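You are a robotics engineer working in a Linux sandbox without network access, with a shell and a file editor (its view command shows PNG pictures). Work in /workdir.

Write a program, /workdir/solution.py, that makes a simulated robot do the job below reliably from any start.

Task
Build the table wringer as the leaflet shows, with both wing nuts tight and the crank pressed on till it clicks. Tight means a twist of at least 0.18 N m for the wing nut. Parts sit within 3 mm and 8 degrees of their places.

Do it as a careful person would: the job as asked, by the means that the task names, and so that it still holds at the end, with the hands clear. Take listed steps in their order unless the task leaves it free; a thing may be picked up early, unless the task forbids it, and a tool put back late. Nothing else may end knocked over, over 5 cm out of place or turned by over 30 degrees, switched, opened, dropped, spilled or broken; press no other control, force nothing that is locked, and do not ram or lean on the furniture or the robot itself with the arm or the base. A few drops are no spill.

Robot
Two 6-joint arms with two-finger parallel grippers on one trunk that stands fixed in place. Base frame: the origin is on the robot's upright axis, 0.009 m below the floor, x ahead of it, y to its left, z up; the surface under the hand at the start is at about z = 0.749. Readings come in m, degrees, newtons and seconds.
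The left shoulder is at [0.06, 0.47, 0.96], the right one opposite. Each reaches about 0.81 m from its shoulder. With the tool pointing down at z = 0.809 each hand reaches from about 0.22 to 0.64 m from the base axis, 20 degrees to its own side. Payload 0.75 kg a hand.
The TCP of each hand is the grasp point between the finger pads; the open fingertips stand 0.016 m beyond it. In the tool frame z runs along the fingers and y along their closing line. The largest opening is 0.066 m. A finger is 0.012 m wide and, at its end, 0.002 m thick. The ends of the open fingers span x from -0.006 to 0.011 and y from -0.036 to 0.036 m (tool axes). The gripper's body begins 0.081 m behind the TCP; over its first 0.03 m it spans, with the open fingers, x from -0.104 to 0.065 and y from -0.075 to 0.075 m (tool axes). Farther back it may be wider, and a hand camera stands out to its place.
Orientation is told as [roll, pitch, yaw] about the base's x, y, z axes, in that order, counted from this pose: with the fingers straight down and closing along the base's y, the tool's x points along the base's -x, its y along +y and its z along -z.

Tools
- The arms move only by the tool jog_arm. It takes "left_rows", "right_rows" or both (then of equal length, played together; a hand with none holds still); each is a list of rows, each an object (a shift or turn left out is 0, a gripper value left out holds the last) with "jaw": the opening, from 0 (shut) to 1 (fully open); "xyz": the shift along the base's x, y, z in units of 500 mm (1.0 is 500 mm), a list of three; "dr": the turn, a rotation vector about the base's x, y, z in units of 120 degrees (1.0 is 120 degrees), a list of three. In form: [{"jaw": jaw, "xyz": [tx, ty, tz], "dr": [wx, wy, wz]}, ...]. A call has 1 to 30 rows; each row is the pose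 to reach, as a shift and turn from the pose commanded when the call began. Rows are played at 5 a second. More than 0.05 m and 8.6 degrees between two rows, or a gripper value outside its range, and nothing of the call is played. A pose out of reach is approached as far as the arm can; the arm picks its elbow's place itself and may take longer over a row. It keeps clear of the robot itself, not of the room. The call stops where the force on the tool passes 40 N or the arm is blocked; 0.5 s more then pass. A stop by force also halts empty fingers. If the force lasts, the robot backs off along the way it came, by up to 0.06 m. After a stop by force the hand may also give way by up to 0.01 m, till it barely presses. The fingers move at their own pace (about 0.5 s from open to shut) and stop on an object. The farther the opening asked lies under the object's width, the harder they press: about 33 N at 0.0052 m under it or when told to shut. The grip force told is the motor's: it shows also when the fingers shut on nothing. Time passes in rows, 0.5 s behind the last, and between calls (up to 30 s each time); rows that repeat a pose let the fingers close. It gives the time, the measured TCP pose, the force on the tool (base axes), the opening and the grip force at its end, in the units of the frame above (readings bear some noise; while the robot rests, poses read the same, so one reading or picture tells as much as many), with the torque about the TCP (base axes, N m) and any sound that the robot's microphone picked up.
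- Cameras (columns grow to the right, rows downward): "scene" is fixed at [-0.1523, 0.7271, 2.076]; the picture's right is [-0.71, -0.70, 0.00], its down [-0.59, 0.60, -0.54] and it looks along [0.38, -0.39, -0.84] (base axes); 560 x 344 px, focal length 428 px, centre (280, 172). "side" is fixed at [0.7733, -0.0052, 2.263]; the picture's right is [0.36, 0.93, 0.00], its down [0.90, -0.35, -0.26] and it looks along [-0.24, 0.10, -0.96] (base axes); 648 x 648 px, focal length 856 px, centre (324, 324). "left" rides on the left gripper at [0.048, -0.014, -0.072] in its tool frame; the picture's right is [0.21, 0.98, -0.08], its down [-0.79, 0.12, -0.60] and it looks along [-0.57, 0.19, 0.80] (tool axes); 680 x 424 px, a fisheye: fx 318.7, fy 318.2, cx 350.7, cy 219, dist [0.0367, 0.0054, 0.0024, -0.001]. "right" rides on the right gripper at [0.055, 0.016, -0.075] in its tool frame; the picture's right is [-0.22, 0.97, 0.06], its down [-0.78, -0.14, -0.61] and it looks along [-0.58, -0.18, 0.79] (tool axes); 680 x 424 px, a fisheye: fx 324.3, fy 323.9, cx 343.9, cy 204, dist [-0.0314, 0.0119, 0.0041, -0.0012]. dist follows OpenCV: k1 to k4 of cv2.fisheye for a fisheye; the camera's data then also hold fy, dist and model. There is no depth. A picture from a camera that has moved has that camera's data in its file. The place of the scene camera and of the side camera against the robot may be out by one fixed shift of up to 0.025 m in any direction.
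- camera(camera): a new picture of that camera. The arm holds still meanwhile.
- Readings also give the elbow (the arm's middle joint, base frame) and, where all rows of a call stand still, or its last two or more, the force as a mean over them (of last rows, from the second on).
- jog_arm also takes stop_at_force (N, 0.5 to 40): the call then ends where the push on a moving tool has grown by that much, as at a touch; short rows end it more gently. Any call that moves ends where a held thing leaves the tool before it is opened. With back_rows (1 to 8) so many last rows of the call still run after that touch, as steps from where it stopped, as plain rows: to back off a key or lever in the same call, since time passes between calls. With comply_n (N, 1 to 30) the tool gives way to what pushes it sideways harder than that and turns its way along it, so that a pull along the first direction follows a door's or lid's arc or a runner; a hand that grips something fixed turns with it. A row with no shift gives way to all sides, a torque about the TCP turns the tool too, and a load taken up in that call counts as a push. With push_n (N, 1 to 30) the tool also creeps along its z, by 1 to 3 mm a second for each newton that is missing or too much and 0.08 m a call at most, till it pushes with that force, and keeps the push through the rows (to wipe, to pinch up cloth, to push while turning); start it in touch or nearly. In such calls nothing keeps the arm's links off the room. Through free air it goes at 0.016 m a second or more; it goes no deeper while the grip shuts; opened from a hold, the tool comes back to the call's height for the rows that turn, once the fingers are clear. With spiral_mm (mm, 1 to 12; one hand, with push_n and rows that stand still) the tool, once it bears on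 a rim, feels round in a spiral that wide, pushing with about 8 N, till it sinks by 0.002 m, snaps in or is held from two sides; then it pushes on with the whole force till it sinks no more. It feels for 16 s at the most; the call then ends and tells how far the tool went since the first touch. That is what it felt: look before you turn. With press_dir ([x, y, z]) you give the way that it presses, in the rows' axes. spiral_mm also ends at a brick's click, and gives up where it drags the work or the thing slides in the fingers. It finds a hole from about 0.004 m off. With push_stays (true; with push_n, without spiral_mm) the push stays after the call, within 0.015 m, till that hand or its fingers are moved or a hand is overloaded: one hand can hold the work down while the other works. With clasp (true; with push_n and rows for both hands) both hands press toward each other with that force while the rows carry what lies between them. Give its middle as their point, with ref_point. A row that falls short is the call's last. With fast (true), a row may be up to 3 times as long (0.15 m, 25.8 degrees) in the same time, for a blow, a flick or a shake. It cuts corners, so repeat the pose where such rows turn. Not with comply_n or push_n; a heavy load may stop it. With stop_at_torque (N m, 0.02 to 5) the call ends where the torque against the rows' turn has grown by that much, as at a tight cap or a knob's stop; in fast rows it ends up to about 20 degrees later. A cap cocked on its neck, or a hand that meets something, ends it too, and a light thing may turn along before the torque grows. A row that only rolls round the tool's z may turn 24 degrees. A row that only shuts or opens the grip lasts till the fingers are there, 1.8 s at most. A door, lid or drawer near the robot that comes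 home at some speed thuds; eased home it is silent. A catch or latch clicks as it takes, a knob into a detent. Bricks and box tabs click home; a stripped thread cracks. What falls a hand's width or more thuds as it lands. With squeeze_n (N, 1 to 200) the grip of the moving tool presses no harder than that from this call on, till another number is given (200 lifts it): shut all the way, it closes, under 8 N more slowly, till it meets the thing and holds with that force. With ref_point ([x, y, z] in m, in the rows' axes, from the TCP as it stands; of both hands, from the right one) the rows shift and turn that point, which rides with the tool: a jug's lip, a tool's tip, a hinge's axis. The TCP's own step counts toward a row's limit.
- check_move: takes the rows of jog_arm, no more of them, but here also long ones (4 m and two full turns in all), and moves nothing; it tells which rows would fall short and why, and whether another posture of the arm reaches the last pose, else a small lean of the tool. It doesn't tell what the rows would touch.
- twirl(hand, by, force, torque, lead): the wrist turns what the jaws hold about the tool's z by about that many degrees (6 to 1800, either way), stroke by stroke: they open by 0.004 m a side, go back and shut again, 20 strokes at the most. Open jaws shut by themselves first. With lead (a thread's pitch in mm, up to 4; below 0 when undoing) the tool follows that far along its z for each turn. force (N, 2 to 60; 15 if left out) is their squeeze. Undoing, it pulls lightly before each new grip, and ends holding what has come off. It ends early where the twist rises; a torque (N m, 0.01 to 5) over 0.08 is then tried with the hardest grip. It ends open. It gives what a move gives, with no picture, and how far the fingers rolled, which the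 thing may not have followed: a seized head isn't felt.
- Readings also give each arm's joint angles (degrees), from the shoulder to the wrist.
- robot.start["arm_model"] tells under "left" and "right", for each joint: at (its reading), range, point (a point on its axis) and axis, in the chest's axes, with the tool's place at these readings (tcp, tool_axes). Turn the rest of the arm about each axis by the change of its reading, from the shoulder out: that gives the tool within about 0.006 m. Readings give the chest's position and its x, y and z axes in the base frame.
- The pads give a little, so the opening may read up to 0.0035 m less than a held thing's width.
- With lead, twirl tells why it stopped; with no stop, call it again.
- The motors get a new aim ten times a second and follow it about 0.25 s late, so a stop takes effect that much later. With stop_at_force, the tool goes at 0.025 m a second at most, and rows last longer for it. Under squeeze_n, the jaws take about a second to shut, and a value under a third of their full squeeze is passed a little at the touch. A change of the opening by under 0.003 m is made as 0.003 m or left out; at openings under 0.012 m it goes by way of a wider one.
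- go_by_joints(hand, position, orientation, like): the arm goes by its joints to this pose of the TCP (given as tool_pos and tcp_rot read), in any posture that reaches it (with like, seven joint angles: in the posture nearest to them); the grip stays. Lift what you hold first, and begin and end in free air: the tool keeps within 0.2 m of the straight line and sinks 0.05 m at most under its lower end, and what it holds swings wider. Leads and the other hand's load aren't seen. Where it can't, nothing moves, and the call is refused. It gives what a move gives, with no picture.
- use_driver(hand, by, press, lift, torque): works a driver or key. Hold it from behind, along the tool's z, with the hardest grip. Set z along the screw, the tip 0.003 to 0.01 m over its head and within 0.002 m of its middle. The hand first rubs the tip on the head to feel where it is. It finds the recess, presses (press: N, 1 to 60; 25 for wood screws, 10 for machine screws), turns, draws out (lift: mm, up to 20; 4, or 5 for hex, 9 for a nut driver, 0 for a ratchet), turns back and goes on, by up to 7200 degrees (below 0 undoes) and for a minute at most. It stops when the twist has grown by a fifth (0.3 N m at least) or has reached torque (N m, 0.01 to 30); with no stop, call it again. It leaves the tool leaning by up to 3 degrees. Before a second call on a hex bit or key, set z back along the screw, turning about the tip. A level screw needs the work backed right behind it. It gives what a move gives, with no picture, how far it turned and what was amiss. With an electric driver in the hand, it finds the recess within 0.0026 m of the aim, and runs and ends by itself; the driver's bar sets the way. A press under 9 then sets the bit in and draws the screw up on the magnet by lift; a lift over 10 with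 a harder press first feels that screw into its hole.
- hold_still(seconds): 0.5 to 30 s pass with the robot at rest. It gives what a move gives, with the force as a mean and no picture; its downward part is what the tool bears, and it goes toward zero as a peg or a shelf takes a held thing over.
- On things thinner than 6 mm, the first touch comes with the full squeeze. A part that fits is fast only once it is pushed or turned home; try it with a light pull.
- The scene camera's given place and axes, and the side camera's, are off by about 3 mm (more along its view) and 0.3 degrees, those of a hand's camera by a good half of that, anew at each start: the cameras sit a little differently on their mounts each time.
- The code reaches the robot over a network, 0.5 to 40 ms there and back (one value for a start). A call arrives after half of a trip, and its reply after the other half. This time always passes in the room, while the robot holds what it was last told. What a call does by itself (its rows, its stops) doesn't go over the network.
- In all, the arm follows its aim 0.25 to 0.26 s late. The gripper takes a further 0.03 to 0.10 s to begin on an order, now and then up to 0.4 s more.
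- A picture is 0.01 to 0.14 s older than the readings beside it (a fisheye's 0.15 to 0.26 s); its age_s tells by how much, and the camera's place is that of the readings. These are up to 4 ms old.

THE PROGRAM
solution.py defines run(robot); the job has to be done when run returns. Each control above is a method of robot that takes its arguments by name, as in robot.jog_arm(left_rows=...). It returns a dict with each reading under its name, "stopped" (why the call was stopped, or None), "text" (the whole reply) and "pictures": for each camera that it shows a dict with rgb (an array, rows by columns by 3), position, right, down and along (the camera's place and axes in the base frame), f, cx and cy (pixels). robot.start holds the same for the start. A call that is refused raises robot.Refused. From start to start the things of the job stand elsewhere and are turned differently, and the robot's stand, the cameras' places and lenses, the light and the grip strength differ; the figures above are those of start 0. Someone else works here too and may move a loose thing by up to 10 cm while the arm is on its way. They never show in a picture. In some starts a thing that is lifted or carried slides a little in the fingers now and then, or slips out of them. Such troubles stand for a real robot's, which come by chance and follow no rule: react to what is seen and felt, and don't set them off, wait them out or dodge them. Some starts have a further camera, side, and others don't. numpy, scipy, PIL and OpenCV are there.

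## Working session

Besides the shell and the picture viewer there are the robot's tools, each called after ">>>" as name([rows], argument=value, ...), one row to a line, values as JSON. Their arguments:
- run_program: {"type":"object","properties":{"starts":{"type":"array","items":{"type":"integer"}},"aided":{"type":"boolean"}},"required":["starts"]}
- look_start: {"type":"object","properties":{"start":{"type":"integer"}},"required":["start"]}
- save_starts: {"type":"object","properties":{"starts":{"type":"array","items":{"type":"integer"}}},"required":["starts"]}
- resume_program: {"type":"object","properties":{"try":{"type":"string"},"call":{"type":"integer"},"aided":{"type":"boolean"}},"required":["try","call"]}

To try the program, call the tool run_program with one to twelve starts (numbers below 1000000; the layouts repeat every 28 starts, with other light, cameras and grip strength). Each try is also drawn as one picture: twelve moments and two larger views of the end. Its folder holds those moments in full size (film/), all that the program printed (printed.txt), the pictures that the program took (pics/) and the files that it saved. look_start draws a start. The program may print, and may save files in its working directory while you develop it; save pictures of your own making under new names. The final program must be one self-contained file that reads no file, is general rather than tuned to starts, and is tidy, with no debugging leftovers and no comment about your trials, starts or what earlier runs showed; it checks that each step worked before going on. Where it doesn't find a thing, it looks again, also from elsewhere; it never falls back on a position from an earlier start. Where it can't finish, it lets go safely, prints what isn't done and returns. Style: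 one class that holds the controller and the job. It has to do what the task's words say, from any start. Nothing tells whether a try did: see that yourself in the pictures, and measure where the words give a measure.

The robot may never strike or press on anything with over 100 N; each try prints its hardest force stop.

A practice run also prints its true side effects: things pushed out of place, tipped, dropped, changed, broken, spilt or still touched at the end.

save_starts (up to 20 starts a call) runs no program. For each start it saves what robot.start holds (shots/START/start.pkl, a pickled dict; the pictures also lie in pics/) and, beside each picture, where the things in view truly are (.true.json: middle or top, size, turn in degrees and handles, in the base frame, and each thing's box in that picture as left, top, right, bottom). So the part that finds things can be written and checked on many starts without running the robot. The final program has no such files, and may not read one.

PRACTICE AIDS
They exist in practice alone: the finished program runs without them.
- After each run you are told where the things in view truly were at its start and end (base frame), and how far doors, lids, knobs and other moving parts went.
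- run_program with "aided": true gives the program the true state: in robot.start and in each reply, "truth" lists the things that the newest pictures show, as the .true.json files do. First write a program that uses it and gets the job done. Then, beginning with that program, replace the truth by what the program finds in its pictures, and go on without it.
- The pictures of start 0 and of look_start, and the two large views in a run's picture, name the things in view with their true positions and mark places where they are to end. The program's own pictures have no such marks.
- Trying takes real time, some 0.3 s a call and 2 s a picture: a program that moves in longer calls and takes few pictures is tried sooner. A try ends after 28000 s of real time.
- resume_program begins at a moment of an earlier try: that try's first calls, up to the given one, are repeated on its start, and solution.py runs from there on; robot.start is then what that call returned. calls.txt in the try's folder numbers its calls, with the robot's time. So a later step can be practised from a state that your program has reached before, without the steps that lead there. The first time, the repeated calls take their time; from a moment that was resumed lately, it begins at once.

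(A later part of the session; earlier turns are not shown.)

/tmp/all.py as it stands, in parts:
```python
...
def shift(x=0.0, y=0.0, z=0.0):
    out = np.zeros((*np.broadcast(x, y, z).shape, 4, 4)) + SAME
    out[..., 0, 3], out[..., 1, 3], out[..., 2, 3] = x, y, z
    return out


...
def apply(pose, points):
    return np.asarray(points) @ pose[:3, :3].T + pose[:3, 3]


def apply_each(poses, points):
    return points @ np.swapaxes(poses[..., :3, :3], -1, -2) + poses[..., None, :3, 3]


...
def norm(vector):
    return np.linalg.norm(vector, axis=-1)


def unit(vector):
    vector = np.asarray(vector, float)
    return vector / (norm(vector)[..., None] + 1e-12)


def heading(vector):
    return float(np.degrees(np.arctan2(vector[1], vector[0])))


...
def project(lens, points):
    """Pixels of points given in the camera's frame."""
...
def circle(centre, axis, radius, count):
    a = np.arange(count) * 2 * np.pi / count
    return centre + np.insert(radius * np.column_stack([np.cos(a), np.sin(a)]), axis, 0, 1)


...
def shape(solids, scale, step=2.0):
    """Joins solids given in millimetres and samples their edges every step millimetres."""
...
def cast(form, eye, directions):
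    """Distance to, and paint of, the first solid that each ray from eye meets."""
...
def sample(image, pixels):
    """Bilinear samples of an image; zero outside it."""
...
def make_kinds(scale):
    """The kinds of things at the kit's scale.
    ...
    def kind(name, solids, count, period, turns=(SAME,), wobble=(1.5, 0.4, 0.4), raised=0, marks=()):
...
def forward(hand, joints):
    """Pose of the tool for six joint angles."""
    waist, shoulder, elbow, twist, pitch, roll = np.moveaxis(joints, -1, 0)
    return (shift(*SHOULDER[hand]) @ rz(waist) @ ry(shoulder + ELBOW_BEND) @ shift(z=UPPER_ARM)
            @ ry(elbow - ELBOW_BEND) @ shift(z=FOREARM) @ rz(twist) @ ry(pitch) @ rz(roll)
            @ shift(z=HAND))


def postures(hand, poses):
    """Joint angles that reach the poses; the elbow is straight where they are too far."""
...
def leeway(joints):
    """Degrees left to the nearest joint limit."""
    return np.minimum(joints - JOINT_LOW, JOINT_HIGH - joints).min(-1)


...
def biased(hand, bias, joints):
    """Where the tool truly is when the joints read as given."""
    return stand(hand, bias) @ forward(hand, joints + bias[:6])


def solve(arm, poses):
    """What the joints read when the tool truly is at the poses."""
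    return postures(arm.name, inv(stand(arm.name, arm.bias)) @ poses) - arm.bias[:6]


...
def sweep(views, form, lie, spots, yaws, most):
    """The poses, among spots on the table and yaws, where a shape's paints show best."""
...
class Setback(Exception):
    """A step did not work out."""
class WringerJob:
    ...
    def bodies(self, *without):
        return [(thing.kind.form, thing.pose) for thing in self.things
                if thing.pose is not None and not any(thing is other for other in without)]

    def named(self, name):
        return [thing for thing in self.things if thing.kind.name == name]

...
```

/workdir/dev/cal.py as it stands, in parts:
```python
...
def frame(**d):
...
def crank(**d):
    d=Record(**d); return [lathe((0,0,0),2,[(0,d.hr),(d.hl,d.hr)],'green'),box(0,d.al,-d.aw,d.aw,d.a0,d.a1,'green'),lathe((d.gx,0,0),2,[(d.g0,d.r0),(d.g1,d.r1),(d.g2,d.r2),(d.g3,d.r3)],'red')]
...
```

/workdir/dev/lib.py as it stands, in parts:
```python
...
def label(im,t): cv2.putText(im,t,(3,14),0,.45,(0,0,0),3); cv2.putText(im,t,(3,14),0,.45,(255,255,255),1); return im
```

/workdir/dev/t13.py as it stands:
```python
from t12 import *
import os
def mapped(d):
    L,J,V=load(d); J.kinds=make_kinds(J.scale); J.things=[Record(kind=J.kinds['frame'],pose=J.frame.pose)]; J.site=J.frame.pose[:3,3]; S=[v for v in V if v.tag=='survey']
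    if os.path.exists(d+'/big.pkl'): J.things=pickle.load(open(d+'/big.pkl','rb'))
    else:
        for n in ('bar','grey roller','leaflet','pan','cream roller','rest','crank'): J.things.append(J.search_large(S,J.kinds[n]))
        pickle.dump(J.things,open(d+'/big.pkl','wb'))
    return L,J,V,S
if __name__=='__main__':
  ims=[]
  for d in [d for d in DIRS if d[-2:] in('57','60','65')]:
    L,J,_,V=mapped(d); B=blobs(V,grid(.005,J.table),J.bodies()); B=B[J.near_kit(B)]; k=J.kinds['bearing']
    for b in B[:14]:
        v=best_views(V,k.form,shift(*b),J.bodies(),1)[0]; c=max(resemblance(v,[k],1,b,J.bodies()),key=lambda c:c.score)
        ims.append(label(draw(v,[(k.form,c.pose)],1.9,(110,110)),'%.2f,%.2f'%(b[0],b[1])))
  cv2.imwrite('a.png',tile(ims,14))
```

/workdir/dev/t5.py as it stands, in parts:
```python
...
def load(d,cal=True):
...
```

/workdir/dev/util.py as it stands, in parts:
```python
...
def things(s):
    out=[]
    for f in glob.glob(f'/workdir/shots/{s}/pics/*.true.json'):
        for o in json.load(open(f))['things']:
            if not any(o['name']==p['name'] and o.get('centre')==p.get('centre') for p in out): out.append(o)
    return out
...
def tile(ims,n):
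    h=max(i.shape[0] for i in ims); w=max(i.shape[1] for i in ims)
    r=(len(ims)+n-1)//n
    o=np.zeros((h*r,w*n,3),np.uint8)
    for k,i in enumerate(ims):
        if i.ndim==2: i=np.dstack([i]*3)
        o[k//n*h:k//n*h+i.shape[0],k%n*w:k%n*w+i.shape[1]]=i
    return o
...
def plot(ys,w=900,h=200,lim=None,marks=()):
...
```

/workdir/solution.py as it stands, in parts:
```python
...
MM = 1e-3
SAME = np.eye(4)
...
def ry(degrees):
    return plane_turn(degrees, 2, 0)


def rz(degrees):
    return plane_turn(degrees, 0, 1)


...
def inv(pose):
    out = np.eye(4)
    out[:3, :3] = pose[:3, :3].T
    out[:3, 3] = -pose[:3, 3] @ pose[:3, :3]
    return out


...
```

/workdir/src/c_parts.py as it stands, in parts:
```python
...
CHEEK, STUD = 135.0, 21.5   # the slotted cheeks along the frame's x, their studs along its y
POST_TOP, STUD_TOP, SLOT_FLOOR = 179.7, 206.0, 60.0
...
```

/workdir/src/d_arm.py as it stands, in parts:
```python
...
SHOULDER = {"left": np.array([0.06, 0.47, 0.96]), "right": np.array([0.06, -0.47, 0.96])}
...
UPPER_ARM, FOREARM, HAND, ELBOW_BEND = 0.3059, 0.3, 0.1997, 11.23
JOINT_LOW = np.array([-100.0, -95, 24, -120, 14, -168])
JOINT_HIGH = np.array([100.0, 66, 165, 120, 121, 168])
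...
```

View /workdir/dev/a.png

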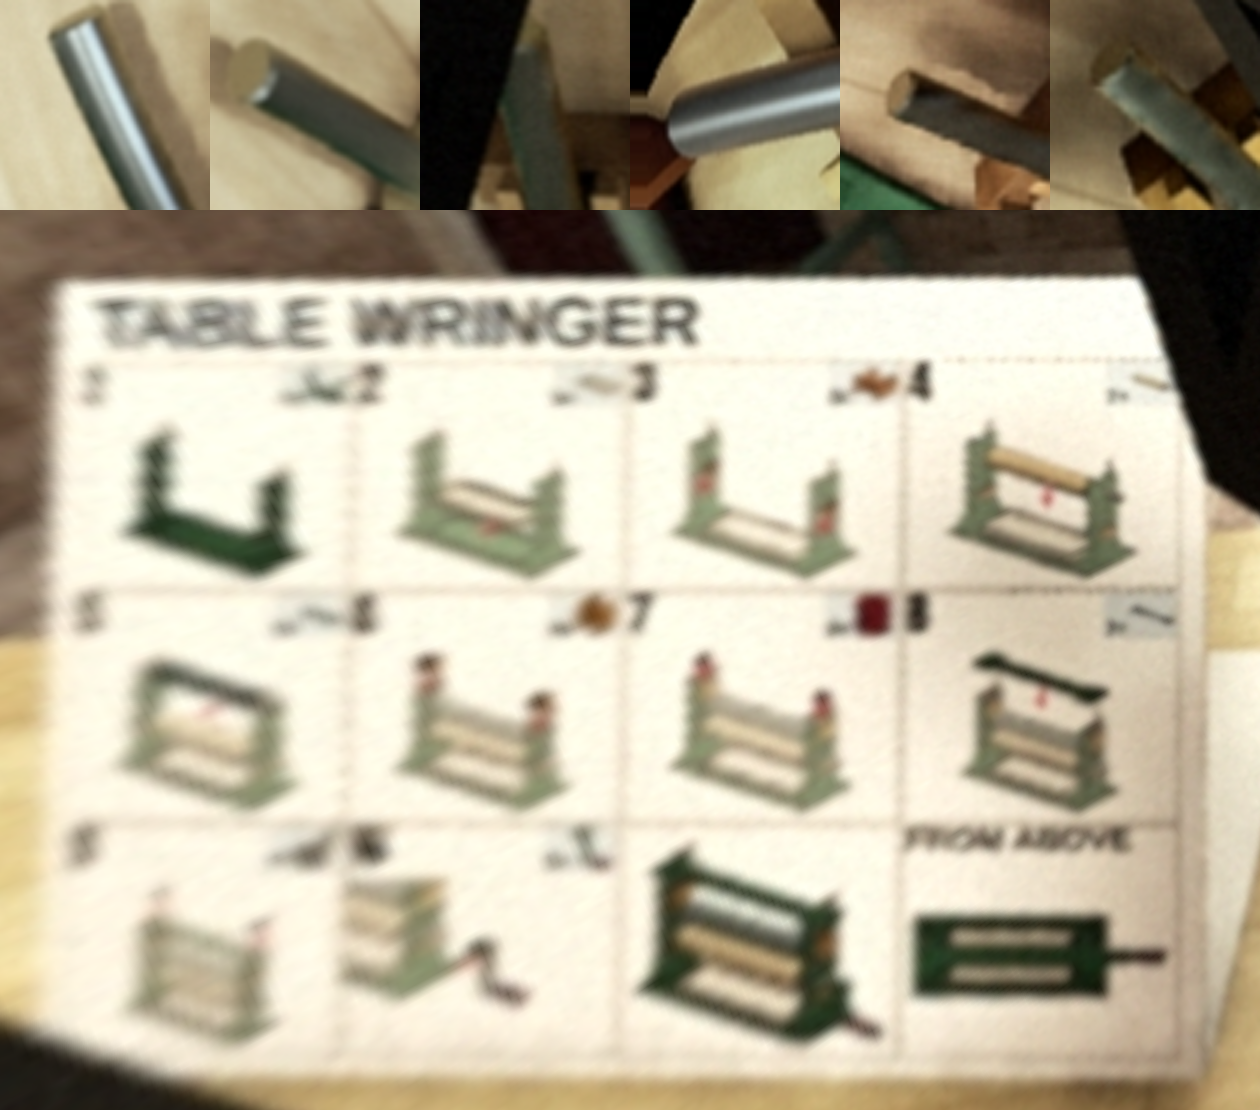

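```bash
cd /workdir && cat > src/f_plan.py <<'E'


# ---------------------------------------------------------------- room on the table

CELL, MAP_CORNER, MAP_SIZE = 2.5 * MM, np.array([-0.1, -1.0]), np.array([460, 880])
MARGINS = np.array([1.5, 4, 7, 12, 20, 32]) * MM


def level(pose, height):
    """The pose with the same place and heading that stands upright at a height."""
    return shift(*pose[:2, 3], height) @ rz(heading(pose[:3, 0]))


def grid(step, height):
    x, y = np.mgrid[0.17:0.9:step, -0.85:1.1:step]
    return np.dstack([x, y, np.full_like(x, height)])


def middle(thing):
    return apply(thing.pose, thing.kind.form.centre)


def corners_of(thing):
    return apply(thing.pose, thing.kind.form.corners)


def berth(points, corners):
    """How far, seen from above, points lie outside the hull of some corners."""
    sides = ConvexHull(corners[:, :2]).equations
    return (points[..., :2] @ sides[:, :2].T + sides[:, 2]).max(-1)


def sketch(form, count=60):
    """A few points spread over a shape's edges."""
    points = np.vstack([form.corners, form.points, form.rims[:, :3] - form.rims[:, 6:7] * [0, 0, 1]
                        * np.abs(form.rims[:, 3:4])])
    chosen, far = [], norm(points - form.centre)
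    while len(chosen) < count and far.max() > 0.011:
        chosen.append(points[far.argmax()])
        far = np.minimum(far if len(chosen) > 1 else np.inf, norm(points - chosen[-1]))
    return np.array(chosen)


def cells_of(points):
    return np.clip((points[..., :2] - MAP_CORNER) / CELL + 0.5, 0, MAP_SIZE - 1).astype(np.int32)


def relief(bodies, table):
    """Heights of the table, the robot's stand and the bodies, widened by each of the margins."""
    x, y = MAP_CORNER[:, None, None] + CELL * np.mgrid[:MAP_SIZE[0], :MAP_SIZE[1]]
    heights = np.where((x < 0.18) & (np.abs(y) < 0.64), 0.85, table).astype(np.float32)
    heights[np.hypot(x - 0.06, np.abs(y) - 0.47) < 0.085] = 1.0
    for form, pose in bodies:
        cells = cells_of(apply(pose, form.corners))
        area = tuple(slice(a, b + 1) for a, b in zip(cells.min(0), cells.max(0)))
        eye = apply(pose, form.centre) + [0, 0, 60]
        beams = unit(np.dstack([x[area], y[area], 0 * x[area] + table]).reshape(-1, 3) - eye)
        top = eye[2] + cast(form, apply(inv(pose), eye), beams @ pose[:3, :3])[0] * beams[:, 2]
        heights[area] = np.maximum(heights[area], top.reshape(x[area].shape))
    discs = [np.uint8(np.hypot(*np.mgrid[-13:14, -13:14]) <= m / CELL + 0.5) for m in MARGINS]
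    return Record(table=table, tops=np.dstack([cv2.dilate(heights, disc) for disc in discs])
                  .reshape(-1, len(MARGINS)))


def headroom(ground, points):
    """For each set of points and each margin, the least height above the relief."""
    cells = cells_of(points)
    tops = ground.tops[cells[..., 0] * MAP_SIZE[1] + cells[..., 1]]
    return (points[..., 2:].astype(np.float32) - tops).min(-2)


def finger_points(opening):
    sections = [(16, -2.6, 7.6, 0, 2), (8, -5.4, 9.2, 1, 5.5), (0, -8.2, 10.8, 1.5, 9),
                (-12, -12.5, 13.2, 3, 14), (-30, -19, 17, 4, 22), (-44, -25, 26, 3, 31),
                (-62, -31, 28, 3, 35)]
    return np.array([(x, side * (opening / MM / 2 + y), z) for z, x0, x1, y0, y1 in sections
                     for side in SIDES for x, y in ((x0, y0), (x0, y1), (x1, y0), (x1, y1),
                                                    ((x0 + x1) / 2, y1))]) * MM


def palm_points():
    across = np.interp(np.linspace(-108, 72, 9), [-108, -45, 45, 72], [32, 77, 77, 36])
    points = [(x, y, -60) for x in (32, 51, 70) for y in (-34, -12, 12, 34)]
    for x, half in zip(np.linspace(-108, 72, 9), across):
        points += [(x, y, -78) for y in np.linspace(-half, half, round(half / 11) + 1)]
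        points += [(x, side * half, z) for side in SIDES for z in (-112, -145)]
    return np.array(points) * MM


PALM = palm_points()


def arm_points(tools, joints):
    """Points on the gripper's body and under the forearm."""
    waist, slope = np.radians(joints[..., 0]), np.radians(joints[..., 1] + joints[..., 2])
    along = np.stack([np.cos(waist) * np.sin(slope), np.sin(waist) * np.sin(slope), np.cos(slope)], -1)
    aside = np.stack([-np.sin(waist), np.cos(waist), 0 * waist], -1)
    axes = np.stack([along, aside, np.cross(aside, along)], -2)
    forearm = np.array([(-back, y, 0.04) for back in np.arange(0, 0.23, 0.028) for y in (-0.03, 0, 0.03)])
    wrist = apply_each(tools, np.array([[0, 0, -HAND]]))
    return np.concatenate([apply_each(tools, PALM), wrist + forearm @ axes], -2)


def effort(arm, tools, opening, ground, rise=0.04):
    """How awkward it is for an arm to bring its tool to each pose; infinite where it cannot."""
    joints = solve(arm, tools)
    room = np.minimum(leeway(joints), leeway(solve(arm, shift(z=rise) @ tools)) + 2)
    cost = np.where(room > 0, 4 * np.exp(-np.maximum(room, 0) / 6) + 2 * (1 + tools[..., 2, 2]), np.inf)
    can = np.isfinite(cost)
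    fingers = headroom(ground, apply_each(tools[can], finger_points(opening))) > -1.5 * MM
    cost[can] += np.array([np.inf, 3, 1, 0.3, 0, 0, 0])[fingers.sum(-1)]
    can = np.isfinite(cost)
    body = headroom(ground, arm_points(tools[can], joints[can])) > MARGINS * 0.7
    cost[can] += np.array([np.inf, 8, 3, 1.2, 0.4, 0, 0])[body.sum(-1)]
    return cost


def grip_efforts(arms, kind, poses, ground, rise=0.04):
    """Efforts by arm, grip, pose and twin for holding a thing at some poses."""
    twins = np.reshape(poses, (-1, 1, 4, 4)) @ kind.twins
    return np.array([[effort(arm, twins @ grip.pose, grip.opening, ground, rise) + grip.cost
                      + slant_cost(kind, twins @ grip.pose) for grip in kind.grips] for arm in arms])


def slant_cost(kind, tools):
    """The fingers close level, unless they hold something round."""
    round_thing = "roller" in kind.name or kind.name == "crank"
    return np.where(round_thing | (np.abs(tools[..., 2, 1]) < 0.2), 0, np.inf)


def relay(arms, thing, stops, final, ground, must_stop=False):
    """The first leg of the easiest way to get a thing into a grip from which it can be seated.

    final holds the effort of seating by arm and grip; on the way the thing may be put down at
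    any of the stops, for another grip or the other arm.
    """
    here = grip_efforts(arms, thing.kind, thing.pose, ground)[:, :, 0] + thing.grudges
    onward = final + (np.inf if must_stop else 0)
    if (here.min(-1) + onward).min() > 9:
        there = grip_efforts(arms, thing.kind, stops.poses, ground)
        holding, least = final, there.min(-1)
        for _ in range(4):
            lying_there = (least + holding[..., None]).min((0, 1))[stops.settles]
            through = least + lying_there + stops.costs + 5
            holding = np.minimum(final, through.min(-1, initial=np.inf))
        onward = np.minimum(onward, through.min(-1, initial=np.inf))
    total = here + onward[..., None]
    a, g, t = np.unravel_index(total.argmin(), total.shape)
    if np.isinf(total.min()):
        raise Setback("no grip is within reach")
    leg = Record(arm=arms[a], grip=thing.kind.grips[g], twin=thing.kind.twins[t], choice=(a, g),
                 stop=None, cost=total.min())
    if must_stop or onward[a, g] < final[a, g]:
        i = through[a, g].argmin()
        twin = thing.kind.twins[there[a, g, i].argmin()]
        leg.stop, leg.settled = stops.poses[i] @ twin, stops.poses[stops.settles[i]] @ twin
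    return leg


def within(points, plot):
    """Tells which points lie on the part of the table that the kit was laid out on."""
    reach = points[..., :2] @ PLOT_AXES.T
    return ((reach > plot[0]) & (reach < plot[1])).all(-1)


PLOT_AXES = np.vstack([rz(yaw)[:2, :2] for yaw in (-8, 0, 8)])


def free_stops(kind, ground, plot, count=500):
    """Poses on the bare table in which a thing may be put down, most of them between the arms."""
    dice = np.random.default_rng(0)
    x, y, yaw, luck = dice.uniform([0.2, -0.5, 0, 0], [0.75, 0.9, 360, 1], (60 * count, 4)).T
    nearer, farther = (np.hypot(x - 0.06, np.abs(y) + side * 0.47) for side in (-1, 1))
    keep = (nearer < 0.66) & ((farther < 0.7) | (luck < (0.12 if kind.small else 0.5)))
    places = shift(x[keep], y[keep], ground.table) @ rz(yaw[keep])
    lies = [(lie, 0) for lie in kind.lies[:1 + (kind.name in ("crank", "wing nut"))]]
    if "roller" in kind.name:
        lies = [(shift(z=kind.form.high[2]), 4)]
    points = apply_each(places, np.vstack([apply(lie, sketch(kind.form)) for lie, _ in lies]) * [1, 1, 0])
    free = (headroom(ground, points) > -2 * MM).sum(1) * within(points, plot).all(1)
    chosen = np.flatnonzero(free >= 4 + kind.small)[:count * 2 // len(kind.twins) // len(lies)]
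    settles = list(range(len(lies)))
    if kind.name == "wing nut":
        for lean in (10, -10, 18, -18):
            lies.append((shift(z=abs(lean) * 0.125 * MM) @ ry(lean), (lean / 12) ** 2))
            settles.append(1)
    return Record(poses=np.vstack([places[chosen] @ lie for lie, _ in lies]),
                  costs=np.concatenate([(6 - free[chosen]) * 0.7 + cost for _, cost in lies]),
                  settles=np.concatenate([np.arange(len(chosen)) + i * len(chosen) for i in settles]))


def raised(arm, joints, height):
    """The posture with the tool that much higher, drawn in as far as the arm's reach demands."""
    if not height:
        return joints
    pose = shift(z=height) @ forward(arm.name, joints)
    wrist = pose[:3, 3] - HAND * pose[:3, 2] - SHOULDER[arm.name]
    most = np.sqrt(max(0.598 ** 2 - wrist[2] ** 2, 0.01))
    pose[:2, 3] -= unit(wrist[:2]) * max(0, norm(wrist[:2]) - most)
    return np.clip(postures(arm.name, pose), JOINT_LOW, JOINT_HIGH)


def safest_route(arm, goal, carried, ground):
    """Postures from the arm's aim to the goal that keep the hand and its load off the relief."""
    heights, best = (0, 0.04, 0.1, 0.17, 0.26), (np.inf, None)
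    ups, downs = ([raised(arm, joints, height) for height in heights
                   if not height or forward(arm.name, joints)[2, 3] + height < ground.table + 0.42]
                  for joints in (arm.aim, goal))

    def leg(a, b):
        path = np.linspace(a, b, 2 + int(norm((b - a) * [1, 1, 0.6, 0.4, 0.4, 0.3]) / 1.5))
        tools = biased(arm.name, arm.bias, path)
        points = np.concatenate([apply_each(tools, carried), arm_points(tools, path)], 1)
        risk = np.array([400, 60, 25, 10, 4, 2, 1])[(headroom(ground, points) > MARGINS).sum(1)]
        return (risk[1:] + risk[:-1]) @ norm(np.diff(points, axis=0)).max(1), list(path[1:])

    climbs, descents = ([leg(a, b) for a, b in zip(ups, ups[1:])],
                        [leg(b, a) for a, b in zip(downs, downs[1:])])
    for i, j in np.ndindex(len(ups), len(downs)):
        legs = [*climbs[:i], leg(ups[i], downs[j]), *descents[:j][::-1]]
        cost = sum(cost for cost, _ in legs)
        if cost < best[0]:
            best = cost, [arm.aim, *(joints for _, path in legs for joints in path)]
    return np.array(best[1])


def seat_of(name, end, scale):
    """Where a part belongs, in the frame's axes; end tells which cheek it goes to."""
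    x, y, z = {"pan": (0, 0, 7), "bearing": (CHEEK, 0, SLOT_FLOOR), "cream roller": (0, 0, 80.5),
               "grey roller": (0, 0, 120.5), "brass block": (CHEEK, 0, 125.5),
               "buffer": (CHEEK, 0, 160), "bar": (0, 0, POST_TOP),
               "wing nut": (CHEEK, STUD, POST_TOP + 14), "crank": (157, 0, 80.5)}[name]
    return shift(*np.array([x * end, y, z]) * scale * MM) @ ry(90 * (name == "crank"))


def turns_at_seat(name):
    """The turns about its own z that a part is free to have at its seat."""
    return rz(np.arange(0, 360, 15)) if name in ("wing nut", "crank") else SAME[None]


# Heights above its seat at which a part is lined up, first meets the wringer, and is let go.
STAGES = {"pan": (14, 6, 0), "bearing": (127, 119.7, 62), "cream roller": (112, 92, 0),
          "grey roller": (72, 52, 0), "brass block": (61, 54.2, 0), "buffer": (26, 11.5, 0),
          "bar": (33, 26.3, 0), "wing nut": (19, 12.3, 0), "crank": (30, 22, 0)}
E
cat > src/f_tow.py <<'E'


# ---------------------------------------------------------------- towing the frame

GYRATION = 0.168   # how far from its middle the frame's friction acts, at the nominal scale


def towed(pose, post, targets, scale, steps=10):
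    """The poses that the frame slides through while one post is pulled straight to each target."""
    yaw = np.full(len(targets), heading(pose[:3, 0]))
    start, poses = apply(pose, post)[:2], []
    stride = (targets - start) / steps
    for i in range(1, steps + 1):
        for _ in range(3):
            lever = rz(yaw)[:, :2, :2] @ post[:2]
            twist = lever[:, 0] * stride[:, 1] - lever[:, 1] * stride[:, 0]
            yaw = yaw + np.degrees(twist / ((GYRATION * scale) ** 2 + post[:2] @ post[:2])) / 3
        poses.append(shift(*(start + i * stride).T, pose[2, 3]) @ rz(yaw) @ shift(*-post[:2]))
    return np.stack(poses, 1)


def remoteness(poses, scale, rollers):
    """How ill the frame's poses suit the left arm's upright hand, and the way to the rollers."""
    posts = apply_each(poses, np.array([(end * CHEEK, y, 0) for end in SIDES for y in (0, STUD)])
                       * scale * MM)[..., :2]
    out = posts - SHOULDER["left"][:2]
    bearing = np.degrees(np.arctan2(out[..., 1], out[..., 0])).min(-1)
    beside = norm(posts[..., None, :] - rollers[:, :2]).min((-1, -2))
    excess = [(norm(out).max(-1) - 0.505) / 0.012, (0.29 - norm(out).min(-1)) / 0.015,
              (-42 - bearing) / 6, (0.15 - beside) / 0.015]
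    return np.square(np.maximum(excess, 0)).sum(0)


def plan_tow(arm, frame, crank, scale, fixed, loose, plot, rollers):
    """Pulls that bring the frame into easy reach: for each, the post and the poses passed."""
    base = frame.kind.form.high
    rim = np.array([(x * base[0], y * base[1], 0) for x in np.linspace(-1, 1, 17)
                    for y in np.linspace(-1, 1, 9) if max(abs(x), abs(y)) == 1])
    strides = np.array([rz(way)[:2, 0] * length for way in range(0, 360, 15)
                        for length in (0.03, 0.06, 0.1, 0.15, 0.2, 0.26, 0.33)])
    cranks = (seat_of("crank", 1, scale) @ turns_at_seat("crank")[:, None]
              @ np.array([grip.pose for grip in crank.grips if grip.seats])).reshape(-1, 4, 4)
    alone = relief([(frame.kind.form, shift(0.6, 0, 0.7))], 0.7)
    cranks = cranks[headroom(alone, apply_each(shift(0.6, 0, 0.7) @ cranks, PALM))[:, 3] > 0.01]
    cranks = cranks[cranks[:, 2, 2] < -0.4]

    def final_cost(pose):
        return (remoteness(pose, scale, rollers)
                + min(40, effort(arm, pose @ cranks, 0.04, fixed, 0).min()))

    def pulls(pose, end):
        post = np.array([end * CHEEK, 0, 0]) * scale * MM
        paths = towed(pose, post, apply(pose, post)[:2] + strides, scale)
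        points = apply_each(paths, rim)
        free = (headroom(fixed, points) > -2 * MM).sum(-1)
        free_now = (headroom(fixed, apply(pose, rim)) > -2 * MM).sum()
        squeeze = np.array([9, 4, 1.5, 0.5, 0.15, 0, 0])
        cost = (np.maximum(squeeze[free] - squeeze[free_now] * 0.6 ** np.arange(10), 0).sum(1)
                + 3 + 6 * norm(strides) + 2.5 * (headroom(loose, points)[..., 3] < -2 * MM).mean(1)
                + np.where(within(points * 0.8 + 0.2 * paths[..., None, :3, 3], plot).all((1, 2)), 0, np.inf))
        grips = rz(90 - 90 * end) @ np.array([grip.pose for grip in frame.kind.grips])
        room = np.minimum(leeway(solve(arm, paths[:, 3::3, None] @ grips)).min(1),
                          leeway(solve(arm, pose @ grips))).max(1)
        return paths, cost + np.where(room > 0, 4 * np.exp(-np.maximum(room, 0) / 6), np.inf)

    beam = [Record(pose=frame.pose, cost=0.0, pulls=[])]
    best = final_cost(frame.pose), []
    for _ in range(4):
        options = []
        for node, end in ((node, end) for node in beam for end in SIDES):
            paths, costs = pulls(node.pose, end)
            hope = node.cost + costs + 2 * np.sqrt(remoteness(paths[:, -1], scale, rollers))
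            options += [Record(pose=paths[i, -1], cost=node.cost + costs[i], hope=hope[i],
                               pulls=[*node.pulls, Record(end=end, poses=paths[i])])
                        for i in np.flatnonzero(node.cost + costs < best[0])]
        beam = []
        for node in sorted(options, key=lambda node: node.hope)[:400]:
            apart = [norm(apply(node.pose - other.pose, rim[::8])).max() for other in beam]
            if len(beam) < 24 and min(apart, default=1) > 0.045:
                beam.append(node)
            if node.cost + remoteness(node.pose, scale, rollers) < best[0]:
                best = min(best, (node.cost + final_cost(node.pose), node.pulls), key=lambda b: b[0])
    return best
E
python - <<'E'
import sys; sys.path.insert(0,'/workdir/dev')
from util import *
for o in things(18): print({k:v for k,v in o.items() if k not in('box',)})
E
```

```text
{'name': 'green wringer frame', 'centre': [0.494, 0.28, 0.851], 'size': [0.333, 0.146, 0.221], 'yaw': -97.0, 'tilt': 0, 'foot_top_z': [0.741, 0.962]}
{'name': 'white drip pan', 'centre': [0.484, 0.575, 0.75], 'size': [0.215, 0.097, 0.019], 'yaw': -168.0, 'tilt': 0, 'foot_top_z': [0.741, 0.76]}
{'name': 'wooden bearing block', 'centre': [0.274, 0.091, 0.751], 'size': [0.034, 0.036, 0.021], 'yaw': 131.0, 'tilt': 0, 'foot_top_z': [0.741, 0.762]}
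{'name': 'wooden bearing block', 'centre': [0.405, -0.104, 0.751], 'size': [0.034, 0.036, 0.021], 'yaw': 22.0, 'tilt': 0, 'foot_top_z': [0.741, 0.762]}
{'name': 'brass pressure block', 'centre': [0.24, -0.049, 0.765], 'size': [0.034, 0.036, 0.049], 'yaw': -94.0, 'tilt': 0, 'foot_top_z': [0.741, 0.79]}
{'name': 'brass pressure block', 'centre': [0.28, -0.129, 0.765], 'size': [0.034, 0.036, 0.049], 'yaw': 94.0, 'tilt': 0, 'foot_top_z': [0.741, 0.79]}
{'name': 'red rubber buffer', 'centre': [0.471, 0.08, 0.751], 'size': [0.023, 0.023, 0.021], 'yaw': -109.0, 'tilt': 0, 'foot_top_z': [0.741, 0.762]}
{'name': 'red rubber buffer', 'centre': [0.254, 0.687, 0.751], 'size': [0.023, 0.023, 0.021], 'yaw': 79.0, 'tilt': 0, 'foot_top_z': [0.741, 0.762]}
{'name': 'cream drive roller', 'centre': [0.345, 0.321, 0.765], 'size': [0.043, 0.043, 0.361], 'yaw': -32.0, 'tilt': 89, 'foot_top_z': [0.737, 0.793]}
{'name': 'grey top roller', 'centre': [0.251, 0.331, 0.768], 'size': [0.043, 0.043, 0.335], 'yaw': 175.0, 'tilt': 90, 'foot_top_z': [0.743, 0.794]}
{'name': 'green top bar', 'centre': [0.553, 0.719, 0.748], 'size': [0.333, 0.067, 0.015], 'yaw': -11.0, 'tilt': 0, 'foot_top_z': [0.741, 0.756]}
{'name': 'wing nut', 'centre': [0.366, 0.272, 0.748], 'size': [0.015, 0.039, 0.023], 'yaw': 167.0, 'tilt': 90, 'foot_top_z': [0.741, 0.756]}
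{'name': 'wing nut', 'centre': [0.25, 0.041, 0.748], 'size': [0.015, 0.039, 0.023], 'yaw': -97.0, 'tilt': 90, 'foot_top_z': [0.741, 0.756]}
{'name': 'green wringer crank', 'centre': [0.383, 0.041, 0.755], 'size': [0.087, 0.028, 0.094], 'yaw': 9.0, 'tilt': 86, 'foot_top_z': [0.733, 0.776]}
{'name': 'wooden roller rest', 'centre': [0.291, 0.327, 0.756], 'size': [0.303, 0.125, 0.03], 'yaw': -95.0, 'tilt': 0, 'foot_top_z': [0.741, 0.771]}
{'name': 'wringer leaflet', 'centre': [0.68, 0.018, 0.879], 'size': [0.439, 0.201, 0.277], 'yaw': -100.0, 'tilt': 0, 'foot_top_z': [0.741, 1.018]}
```

```bash
cd /workdir && cat > src/i_plan.py <<'E'

    # ------------------------------------------------------------ planning

    def ground(self, *without, extra=()):
        return relief([*self.bodies(*without), *extra], self.table)

    def seatings(self, thing, frame_pose):
        """The poses in which a part may sit, and the efforts by arm, grip and pose."""
        name = thing.kind.name
        lined_up, _, let_go = np.array(STAGES[name]) * self.scale * MM
        seats = seat_of(name, thing.end, self.scale) @ turns_at_seat(name)
        ground = self.ground(thing, self.frame, extra=[(self.frame.kind.form, frame_pose)])
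        efforts = grip_efforts(self.arms.values(), thing.kind, frame_pose @ seats @ shift(z=let_go),
                               ground, 0.01 + (name != "crank") * (lined_up - let_go))
        efforts[:, [not grip.seats for grip in thing.kind.grips]] = np.inf
        return (seats[:, None] @ thing.kind.twins).reshape(-1, 4, 4), efforts.reshape(*efforts.shape[:2], -1)

    def next_leg(self, thing, swept=()):
        """Plans a part's way to its seat, or out of the poses that the frame is to sweep."""
        final = self.seatings(thing, swept[-1] if len(swept) else self.frame.pose)[1].min(-1)
        ground = self.ground(thing)
        ahead = self.ground(thing, extra=[(self.frame.kind.form, pose) for pose in swept[::-2]])
        stops = free_stops(thing.kind, ahead, self.plot)
        return relay(list(self.arms.values()), thing, stops, final, ground, len(swept) > 0)

    def next_pulls(self):
        loose = [thing for thing in self.things if thing.kind.name in STAGES]
        rollers = [thing for thing in loose if "roller" in thing.kind.name]
        fixed = self.ground(self.frame, *(thing for thing in loose if "roller" not in thing.kind.name))
        return plan_tow(self.arms["left"], self.frame, self.kinds["crank"], self.scale, fixed,
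                        self.ground(self.frame), self.plot, np.array([middle(t) for t in rollers]))

    def in_the_way(self, swept):
        """The loose parts that the frame would meet, the small ones first."""
        rims = apply_each(swept, self.frame.kind.form.corners[:8])
        rim_now = apply(self.frame.pose, self.frame.kind.form.corners[:8])
        found = []
        for thing in self.things:
            if thing.pose is not None and thing.kind.name in STAGES and "roller" not in thing.kind.name:
                points = apply(thing.pose, sketch(thing.kind.form))
                gaps = [berth(points, rim).min() for rim in (rim_now, *rims)]
                if min(gaps) < min(0.015, gaps[0] - 0.003) or gaps[-1] < min(0.03, gaps[0] - 0.003):
                    found.append(thing)
        return sorted(found, key=lambda thing: thing.kind.form.radius)
E
cat > dev/p1.py <<'E'
from lib import *
TN={'frame':'frame','leaflet':'leaflet','top bar':'bar','drip':'pan','grey top':'grey roller','cream':'cream roller','rest':'rest','crank':'crank','buffer':'buffer','brass':'brass block','nut':'wing nut','bearing':'bearing'}
def world(s):
    J=WringerJob(Record(start=start(s))); T=things(s)
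    if s<12 and not any('leaflet' in o['name'] for o in T): T=T+[o for o in things(s+28) if 'leaflet' in o['name']]
    f=[o for o in T if 'frame' in o['name']][0]; r=[o for o in T if 'rest' in o['name']][0]; J.scale=f['size'][0]/.31; J.table=f['foot_top_z'][0]; J.kinds=make_kinds(J.scale)
    if not any('leaflet' in o['name'] for o in T): T.append(dict(name='leaflet',centre=[.79,-.18,0],yaw=-90))
    for o in T:
        n=[v for k,v in TN.items() if k in o['name']][0]; k=J.kinds[n]; y=r['yaw'] if 'roller' in n else o['yaw']
        J.things.append(Record(kind=k,pose=shift(*o['centre'][:2],J.table)@rz(y)@k.lies[0],end=1,grudges=0))
    J.frame=J.named('frame')[0]; R=np.vstack([corners_of(t) for t in J.things])[:,:2]@PLOT_AXES.T; J.plot=R.min(0),R.max(0)
    return J
S=260
def px(p): return (int((1.0-p[1])*S),int((0.98-p[0])*S))
COL={'frame':(0,140,0),'pan':(255,255,255),'bearing':(40,90,160),'brass block':(0,215,255),'buffer':(0,0,255),'cream roller':(180,230,240),'grey roller':(150,130,110),'bar':(60,220,60),'wing nut':(255,0,255),'crank':(255,160,0),'rest':(30,60,110),'leaflet':(200,200,200)}
def poly(im,k,T,fill):
    P=cv2.convexHull(np.array([px(p) for p in apply(T,k.form.corners)]))
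    cv2.fillPoly(im,[P],COL[k.name]) if fill else cv2.polylines(im,[P],True,COL[k.name],1)
if __name__=='__main__':
  for s in [int(a) for a in sys.argv[2:] or range(28)][int(sys.argv[1])::2]:
    J=world(s); t0=time.time(); im=np.full((int(0.85*S),int(1.55*S),3),50,np.uint8); im[0]=255; im[:,0]=255
    for t in J.things: poly(im,t.kind,t.pose,False)
    c,pulls=J.next_pulls(); out='%d tow %.0f x%d %.0fs'%(s,c,len(pulls),time.time()-t0)
    if pulls:
        sw=np.vstack([p.poses for p in pulls])
        for t in J.in_the_way(sw):
            try: l=J.next_leg(t,sw); t.pose=l.settled; out+=' %s:%.0f'%(t.kind.name[:3],l.cost)
            except Setback: out+=' %s:FAIL'%t.kind.name[:3]
        for p in pulls:
            e=[p.end*.135*J.scale,0,0]; cv2.arrowedLine(im,px(apply(J.frame.pose,e)),px(apply(p.poses[-1],e)),(0,255,255),2); J.frame.pose=p.poses[-1]; poly(im,J.frame.kind,J.frame.pose,False)
    im2=im.copy()
    for t in J.things: poly(im2,t.kind,t.pose,True)
    im=im//2+im2//2; cv2.circle(im,px((.06,.47)),int(.515*S),(110,110,110),1); cv2.imwrite('/tmp/L%02d.png'%s,label(im,str(s))); out+=' |'
    for n in STAGES:
        for t,e in zip(J.named(n),SIDES):
            t.end=e; out+=' '+n[:3]
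            try:
                for i in range(6):
                    l=J.next_leg(t); out+=('%.0f'%l.cost if i==0 else '')+l.arm.name[0].upper()
                    if l.stop is None: break
                    t.pose=l.settled
            except Setback: out+='FAIL'
            t.pose=J.frame.pose@seat_of(n,e,J.scale)
    print(out,'%.0fs'%(time.time()-t0),flush=True)
E
time dev/par p1.py 0 10
```

```text
0 tow 12 x2 4s win:12 pan:7 bar:7 | pan2L bea8RL bea7RL cre0L gre0L bra6RL bra4L buf0L buf6RL bar0L win8RL win0L cra14RL 18s
10 tow 23 x3 4s bea:6 pan:FAIL bar:FAIL | pan1L bea9RL bea1L cre1L gre0L bra6RL bra10RL buf6RL buf6RL barFAIL win13LLL win13RL cra23RL 21s
real	0m21.473s
user	0m38.227s
sys	0m1.178s
```

```bash
cd /workdir && cat > dev/pall <<'E'
#!/bin/bash
cd /workdir; dev/par p1.py $@ | sort -n; cd dev; python -c "
from util import *
cv2.imwrite('a.png',tile([cv2.imread('/tmp/L%02d.png'%s) for s in range(28)],4))"
E
chmod +x dev/pall; dev/pall
```

```text
0 tow 12 x2 4s win:12 pan:7 bar:7 | pan2L bea8RL bea7RL cre0L gre0L bra6RL bra4L buf0L buf6RL bar0L win8RL win0L cra14RL 16s
1 tow 15 x2 3s win:9 bea:8 pan:9 bar:10 | pan1L bea9RL bea0L cre0L gre0L bra11RL bra1L buf6RL buf6RL bar2L win0L win14RL cra16RL 15s
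2 tow 11 x2 2s win:8 bea:5 pan:6 bar:FAIL | pan1L bea1L bea7RL cre1L gre3L bra6RL bra6RL buf7RL buf6RL bar1L winFAIL win0L cra7R 13s
3 tow 12 x2 2s pan:7 bar:FAIL | pan6LL bea8RL bea1L cre0L gre0L bra12RL bra0L buf6RL buf3L bar0L winFAIL win9RL cra18RL 14s
4 tow 13 x2 3s pan:7 | pan1L bea1L bea11LL cre0L gre0L bra1L bra6RL buf6RL buf1L bar0L win14LLL win15LLL craFAIL 15s
5 tow 8 x1 1s win:14 pan:9 bar:FAIL | pan1L bea12RL bea6RL cre2L gre0L bra6RL bra0L buf1L buf6RL bar0L win11LL win8LL cra12RL 15s
6 tow 9 x1 1s win:10 pan:7 bar:FAIL | pan1L bea7RL bea7RL cre0L gre0L bra6RL braFAIL buf6RL buf6RL barFAIL win1L win9LL craFAIL 14s
7 tow 8 x1 2s win:FAIL pan:6 bar:5 | pan1L bea8RL bea8RL cre0L gre0L bra12LL bra6RL buf6RL buf6RL bar0L win13LLL winFAIL craFAIL 17s
8 tow 8 x1 2s buf:5 win:8 pan:7 bar:6 | pan1L bea7RL bea7RL cre2L gre3L bra8RL bra11RL buf6RL buf0L bar0L winFAIL win0L craFAIL 13s
9 tow 14 x2 3s bea:6 pan:6 bar:FAIL | pan2L bea8RL bea2L cre0L gre0L bra6RL bra6RL buf2L buf6RL barFAIL win13RRL win8RL cra19RL 19s
10 tow 23 x3 4s bea:6 pan:FAIL bar:FAIL | pan1L bea9RL bea1L cre1L gre0L bra6RL bra10RL buf6RL buf6RL barFAIL win13LLL win13RL cra23RL 20s
11 tow 14 x2 3s pan:9 bar:FAIL | pan1L bea8RL bea8RL cre1L gre0L bra6RL bra6RL buf1L buf6RL barFAIL win10RL win21LRL cra21RL 16s
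12 tow 10 x1 2s bea:7 pan:FAIL bar:FAIL | pan1L bea1L bea7RL cre0L gre0L bra6RL braFAIL buf7LL buf2L barFAIL win15RRL win14RRL craFAIL 14s
13 tow 16 x2 2s win:8 pan:6 bar:FAIL | pan0L bea1L bea1L cre0L gre0L bra1L bra1L buf6RL buf1L barFAIL win1L win13RLL cra18LL 13s
14 tow 9 x1 2s win:8 pan:FAIL bar:FAIL | pan0L bea9RL bea9RL cre0L gre0L bra6RL bra7RL buf7RL buf1L barFAIL win0L win8LL craFAIL 13s
15 tow 8 x1 1s win:8 pan:8 | pan1L bea15RL bea1L cre14RL gre1L bra12RL bra7RL buf6RL buf6RL bar0L win14RLL win3L craFAIL 12s
16 tow 19 x2 3s win:10 pan:FAIL bar:FAIL | pan1L bea15RL bea16RL cre1L gre0L bra1L bra6RL buf6RL buf6RL barFAIL win0L win13LLL cra21RL 18s
17 tow 8 x1 1s win:14 pan:6 | pan1L bea6RL bea9RL cre0L gre0L bra6RL braFAIL buf7RL buf0L bar2L win8LL winFAIL craFAIL 14s
18 tow 5 x1 1s win:FAIL pan:5 | pan0L bea1L bea6RL cre0L gre0L bra1L bra5RL buf2L buf1L bar0L win16LLL winFAIL cra14L 14s
19 tow 9 x1 1s buf:6 pan:6 bar:8 | pan1L bea7RL bea0L cre1L gre0L bra0L bra6RL buf4L buf6RL bar1L win13RRL win15RRL cra14RL 16s
20 tow 18 x2 3s buf:6 bea:6 pan:FAIL | pan1L bea1L bea20RLL cre1L gre0L bra9RL bra9RL buf1L buf6RL barFAIL win10RL win15RRL craFAIL 13s
21 tow 14 x2 3s pan:7 bar:FAIL | pan1L bea8RL bea9LL cre0L gre0L bra7RL bra6RL buf0L buf6RL barFAIL win10RL win9RL cra13RL 16s
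22 tow 9 x1 2s pan:6 bar:10 | pan1L bea7RL bea9L cre0L gre0L bra6RL bra3L buf6RL buf1L bar2L win8LL win9RL cra14RL 10s
23 tow 14 x2 2s bea:6 pan:12 bar:FAIL | pan2L bea1L bea6RL cre0L gre0L bra6RL bra6RL buf6RL buf7RL barFAIL win9RL win13LLL cra14RL 15s
24 tow 15 x2 2s pan:8 bar:FAIL | pan1L bea7RL bea7RL cre0L gre0L bra6RL bra6RL buf1L buf0L bar5L win8RL win9RL craFAIL 11s
25 tow 12 x1 2s win:8 pan:FAIL | pan1L bea9RL bea8RL cre0L gre0L bra7RL bra7RL buf6RL buf0L barFAIL win14RRL win0L craFAIL 11s
26 tow 9 x1 1s bea:6 bea:7 pan:8 bar:FAIL | pan3L bea9LL bea1L cre0L gre0L bra6RL bra6RL buf6RL buf6RL bar19LL win17RRL win14RRL craFAIL 13s
27 tow 15 x2 2s win:8 pan:8 bar:FAIL | pan1L bea13RL bea13RL cre1L gre0L bra6RL bra11RL buf6RL buf6RL bar1L win1L win14LLL cra15RL 12s
```

View /workdir/dev/a.png

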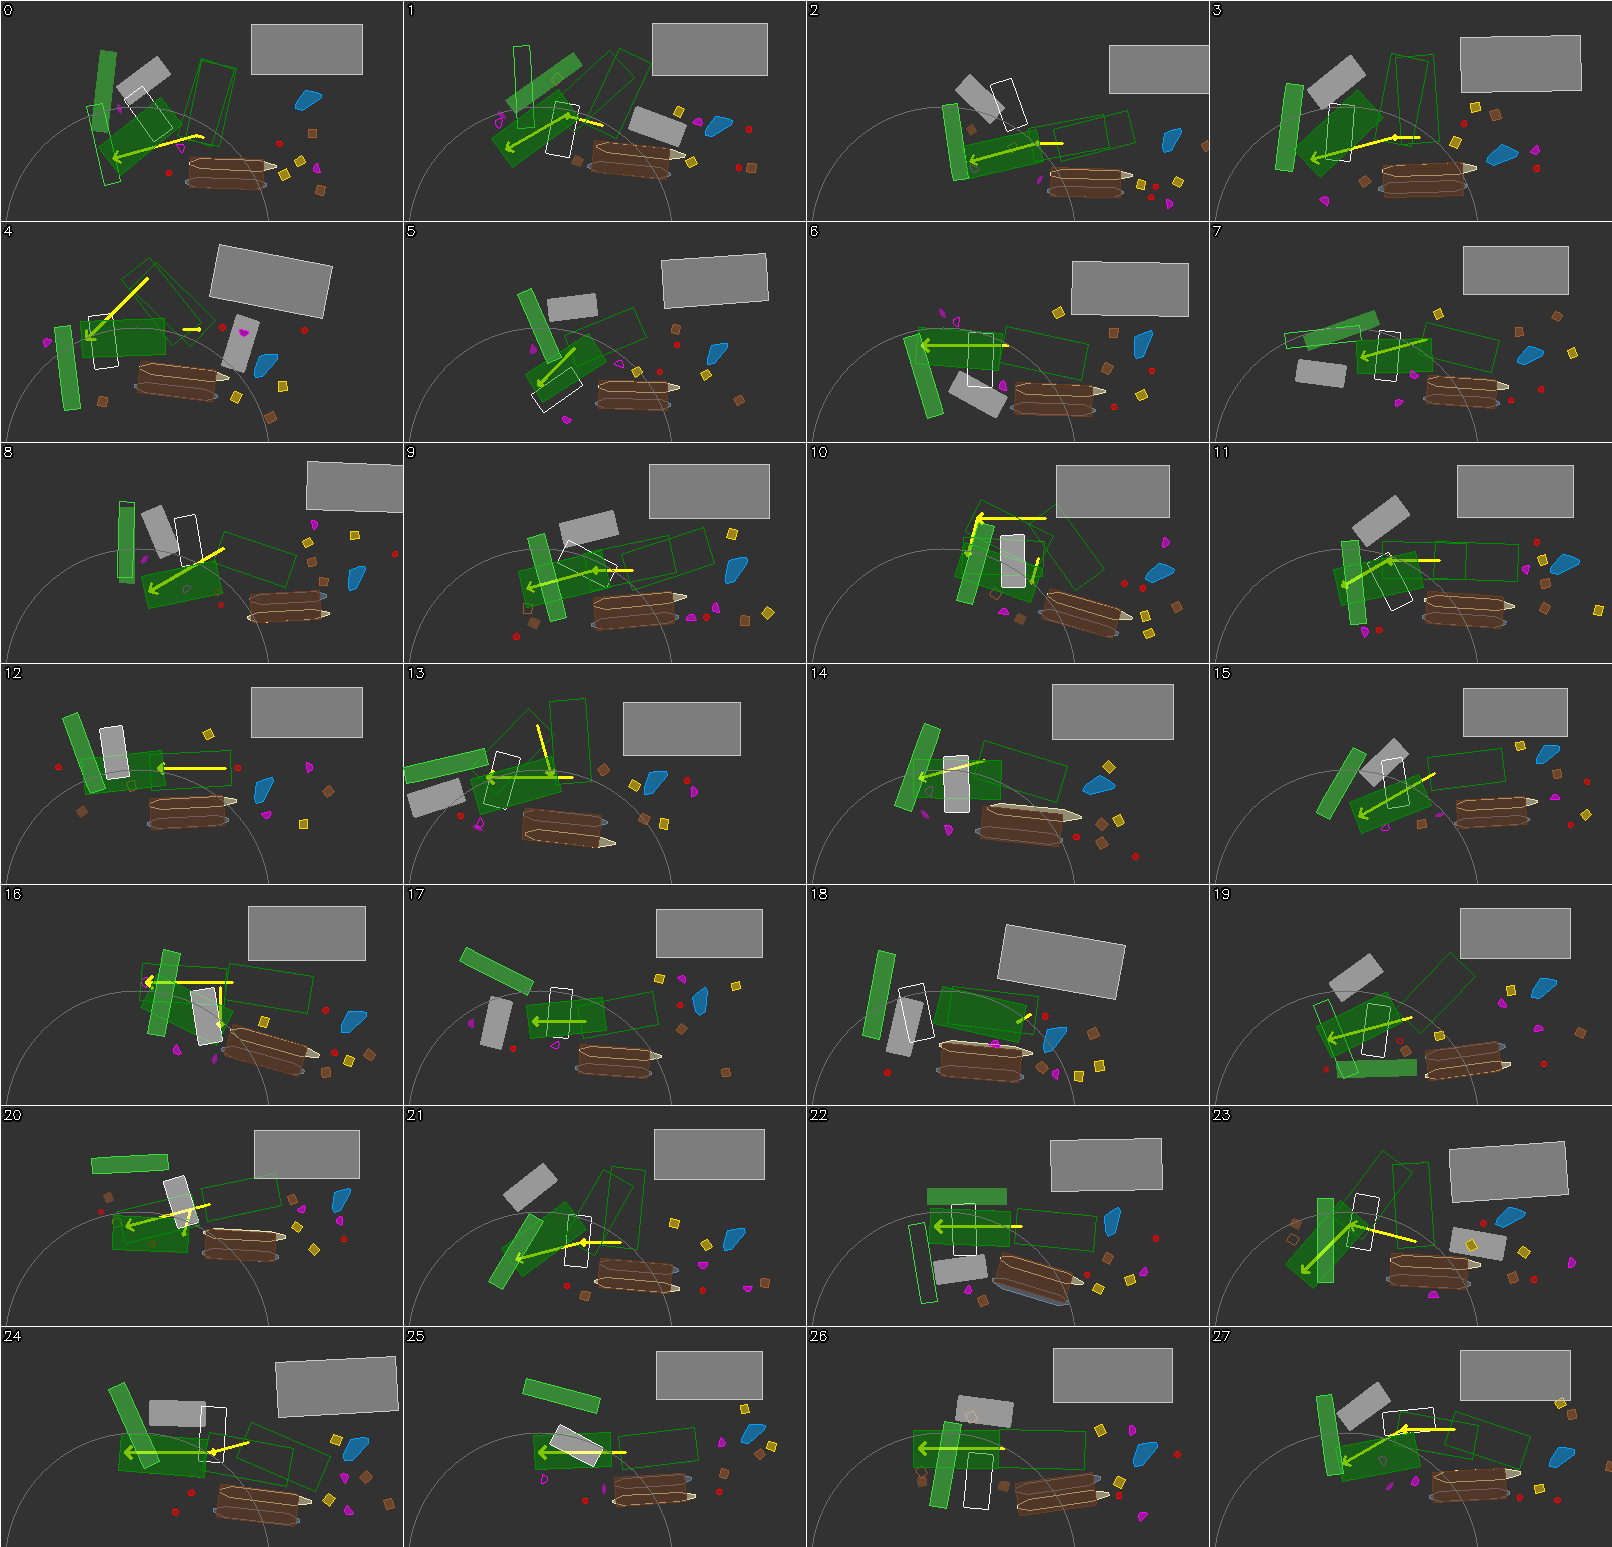

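```bash
cd /workdir/dev && cat > t16.py <<'E'
from t13 import *
ims=[]
for d in DIRS:
    L,J,V=load(d); S=[v for v in V if v.tag=='survey']; x,y=np.mgrid[1.05:.05:-.004,1.2:-.85:-.004]; g=np.dstack([x,y,0*x+J.table]); a=0; W=1e-9
    for v in S:
        c=apply(inv(v.pose),g); u=project(v.lens,c); w=(sample(v.clear,u)/norm(c)**8)[...,None]; a=a+w*sample(v.rgb,u); W=W+w
    im=np.ascontiguousarray((a/W).astype(np.uint8)[...,::-1])
    for yy in np.arange(-.8,1.2,.2):
        for xx in (.2,.4,.6,.8): cv2.circle(im,(int((1.2-yy)/.004),int((1.05-xx)/.004)),3 if abs(yy-.8)<.01 or abs(yy)<.01 else 1,(255,0,0),-1)
    ims.append(label(im,d[-2:]))
cv2.imwrite('a.png',tile(ims,3))
E
python t16.py
```

```text
(no output)
```

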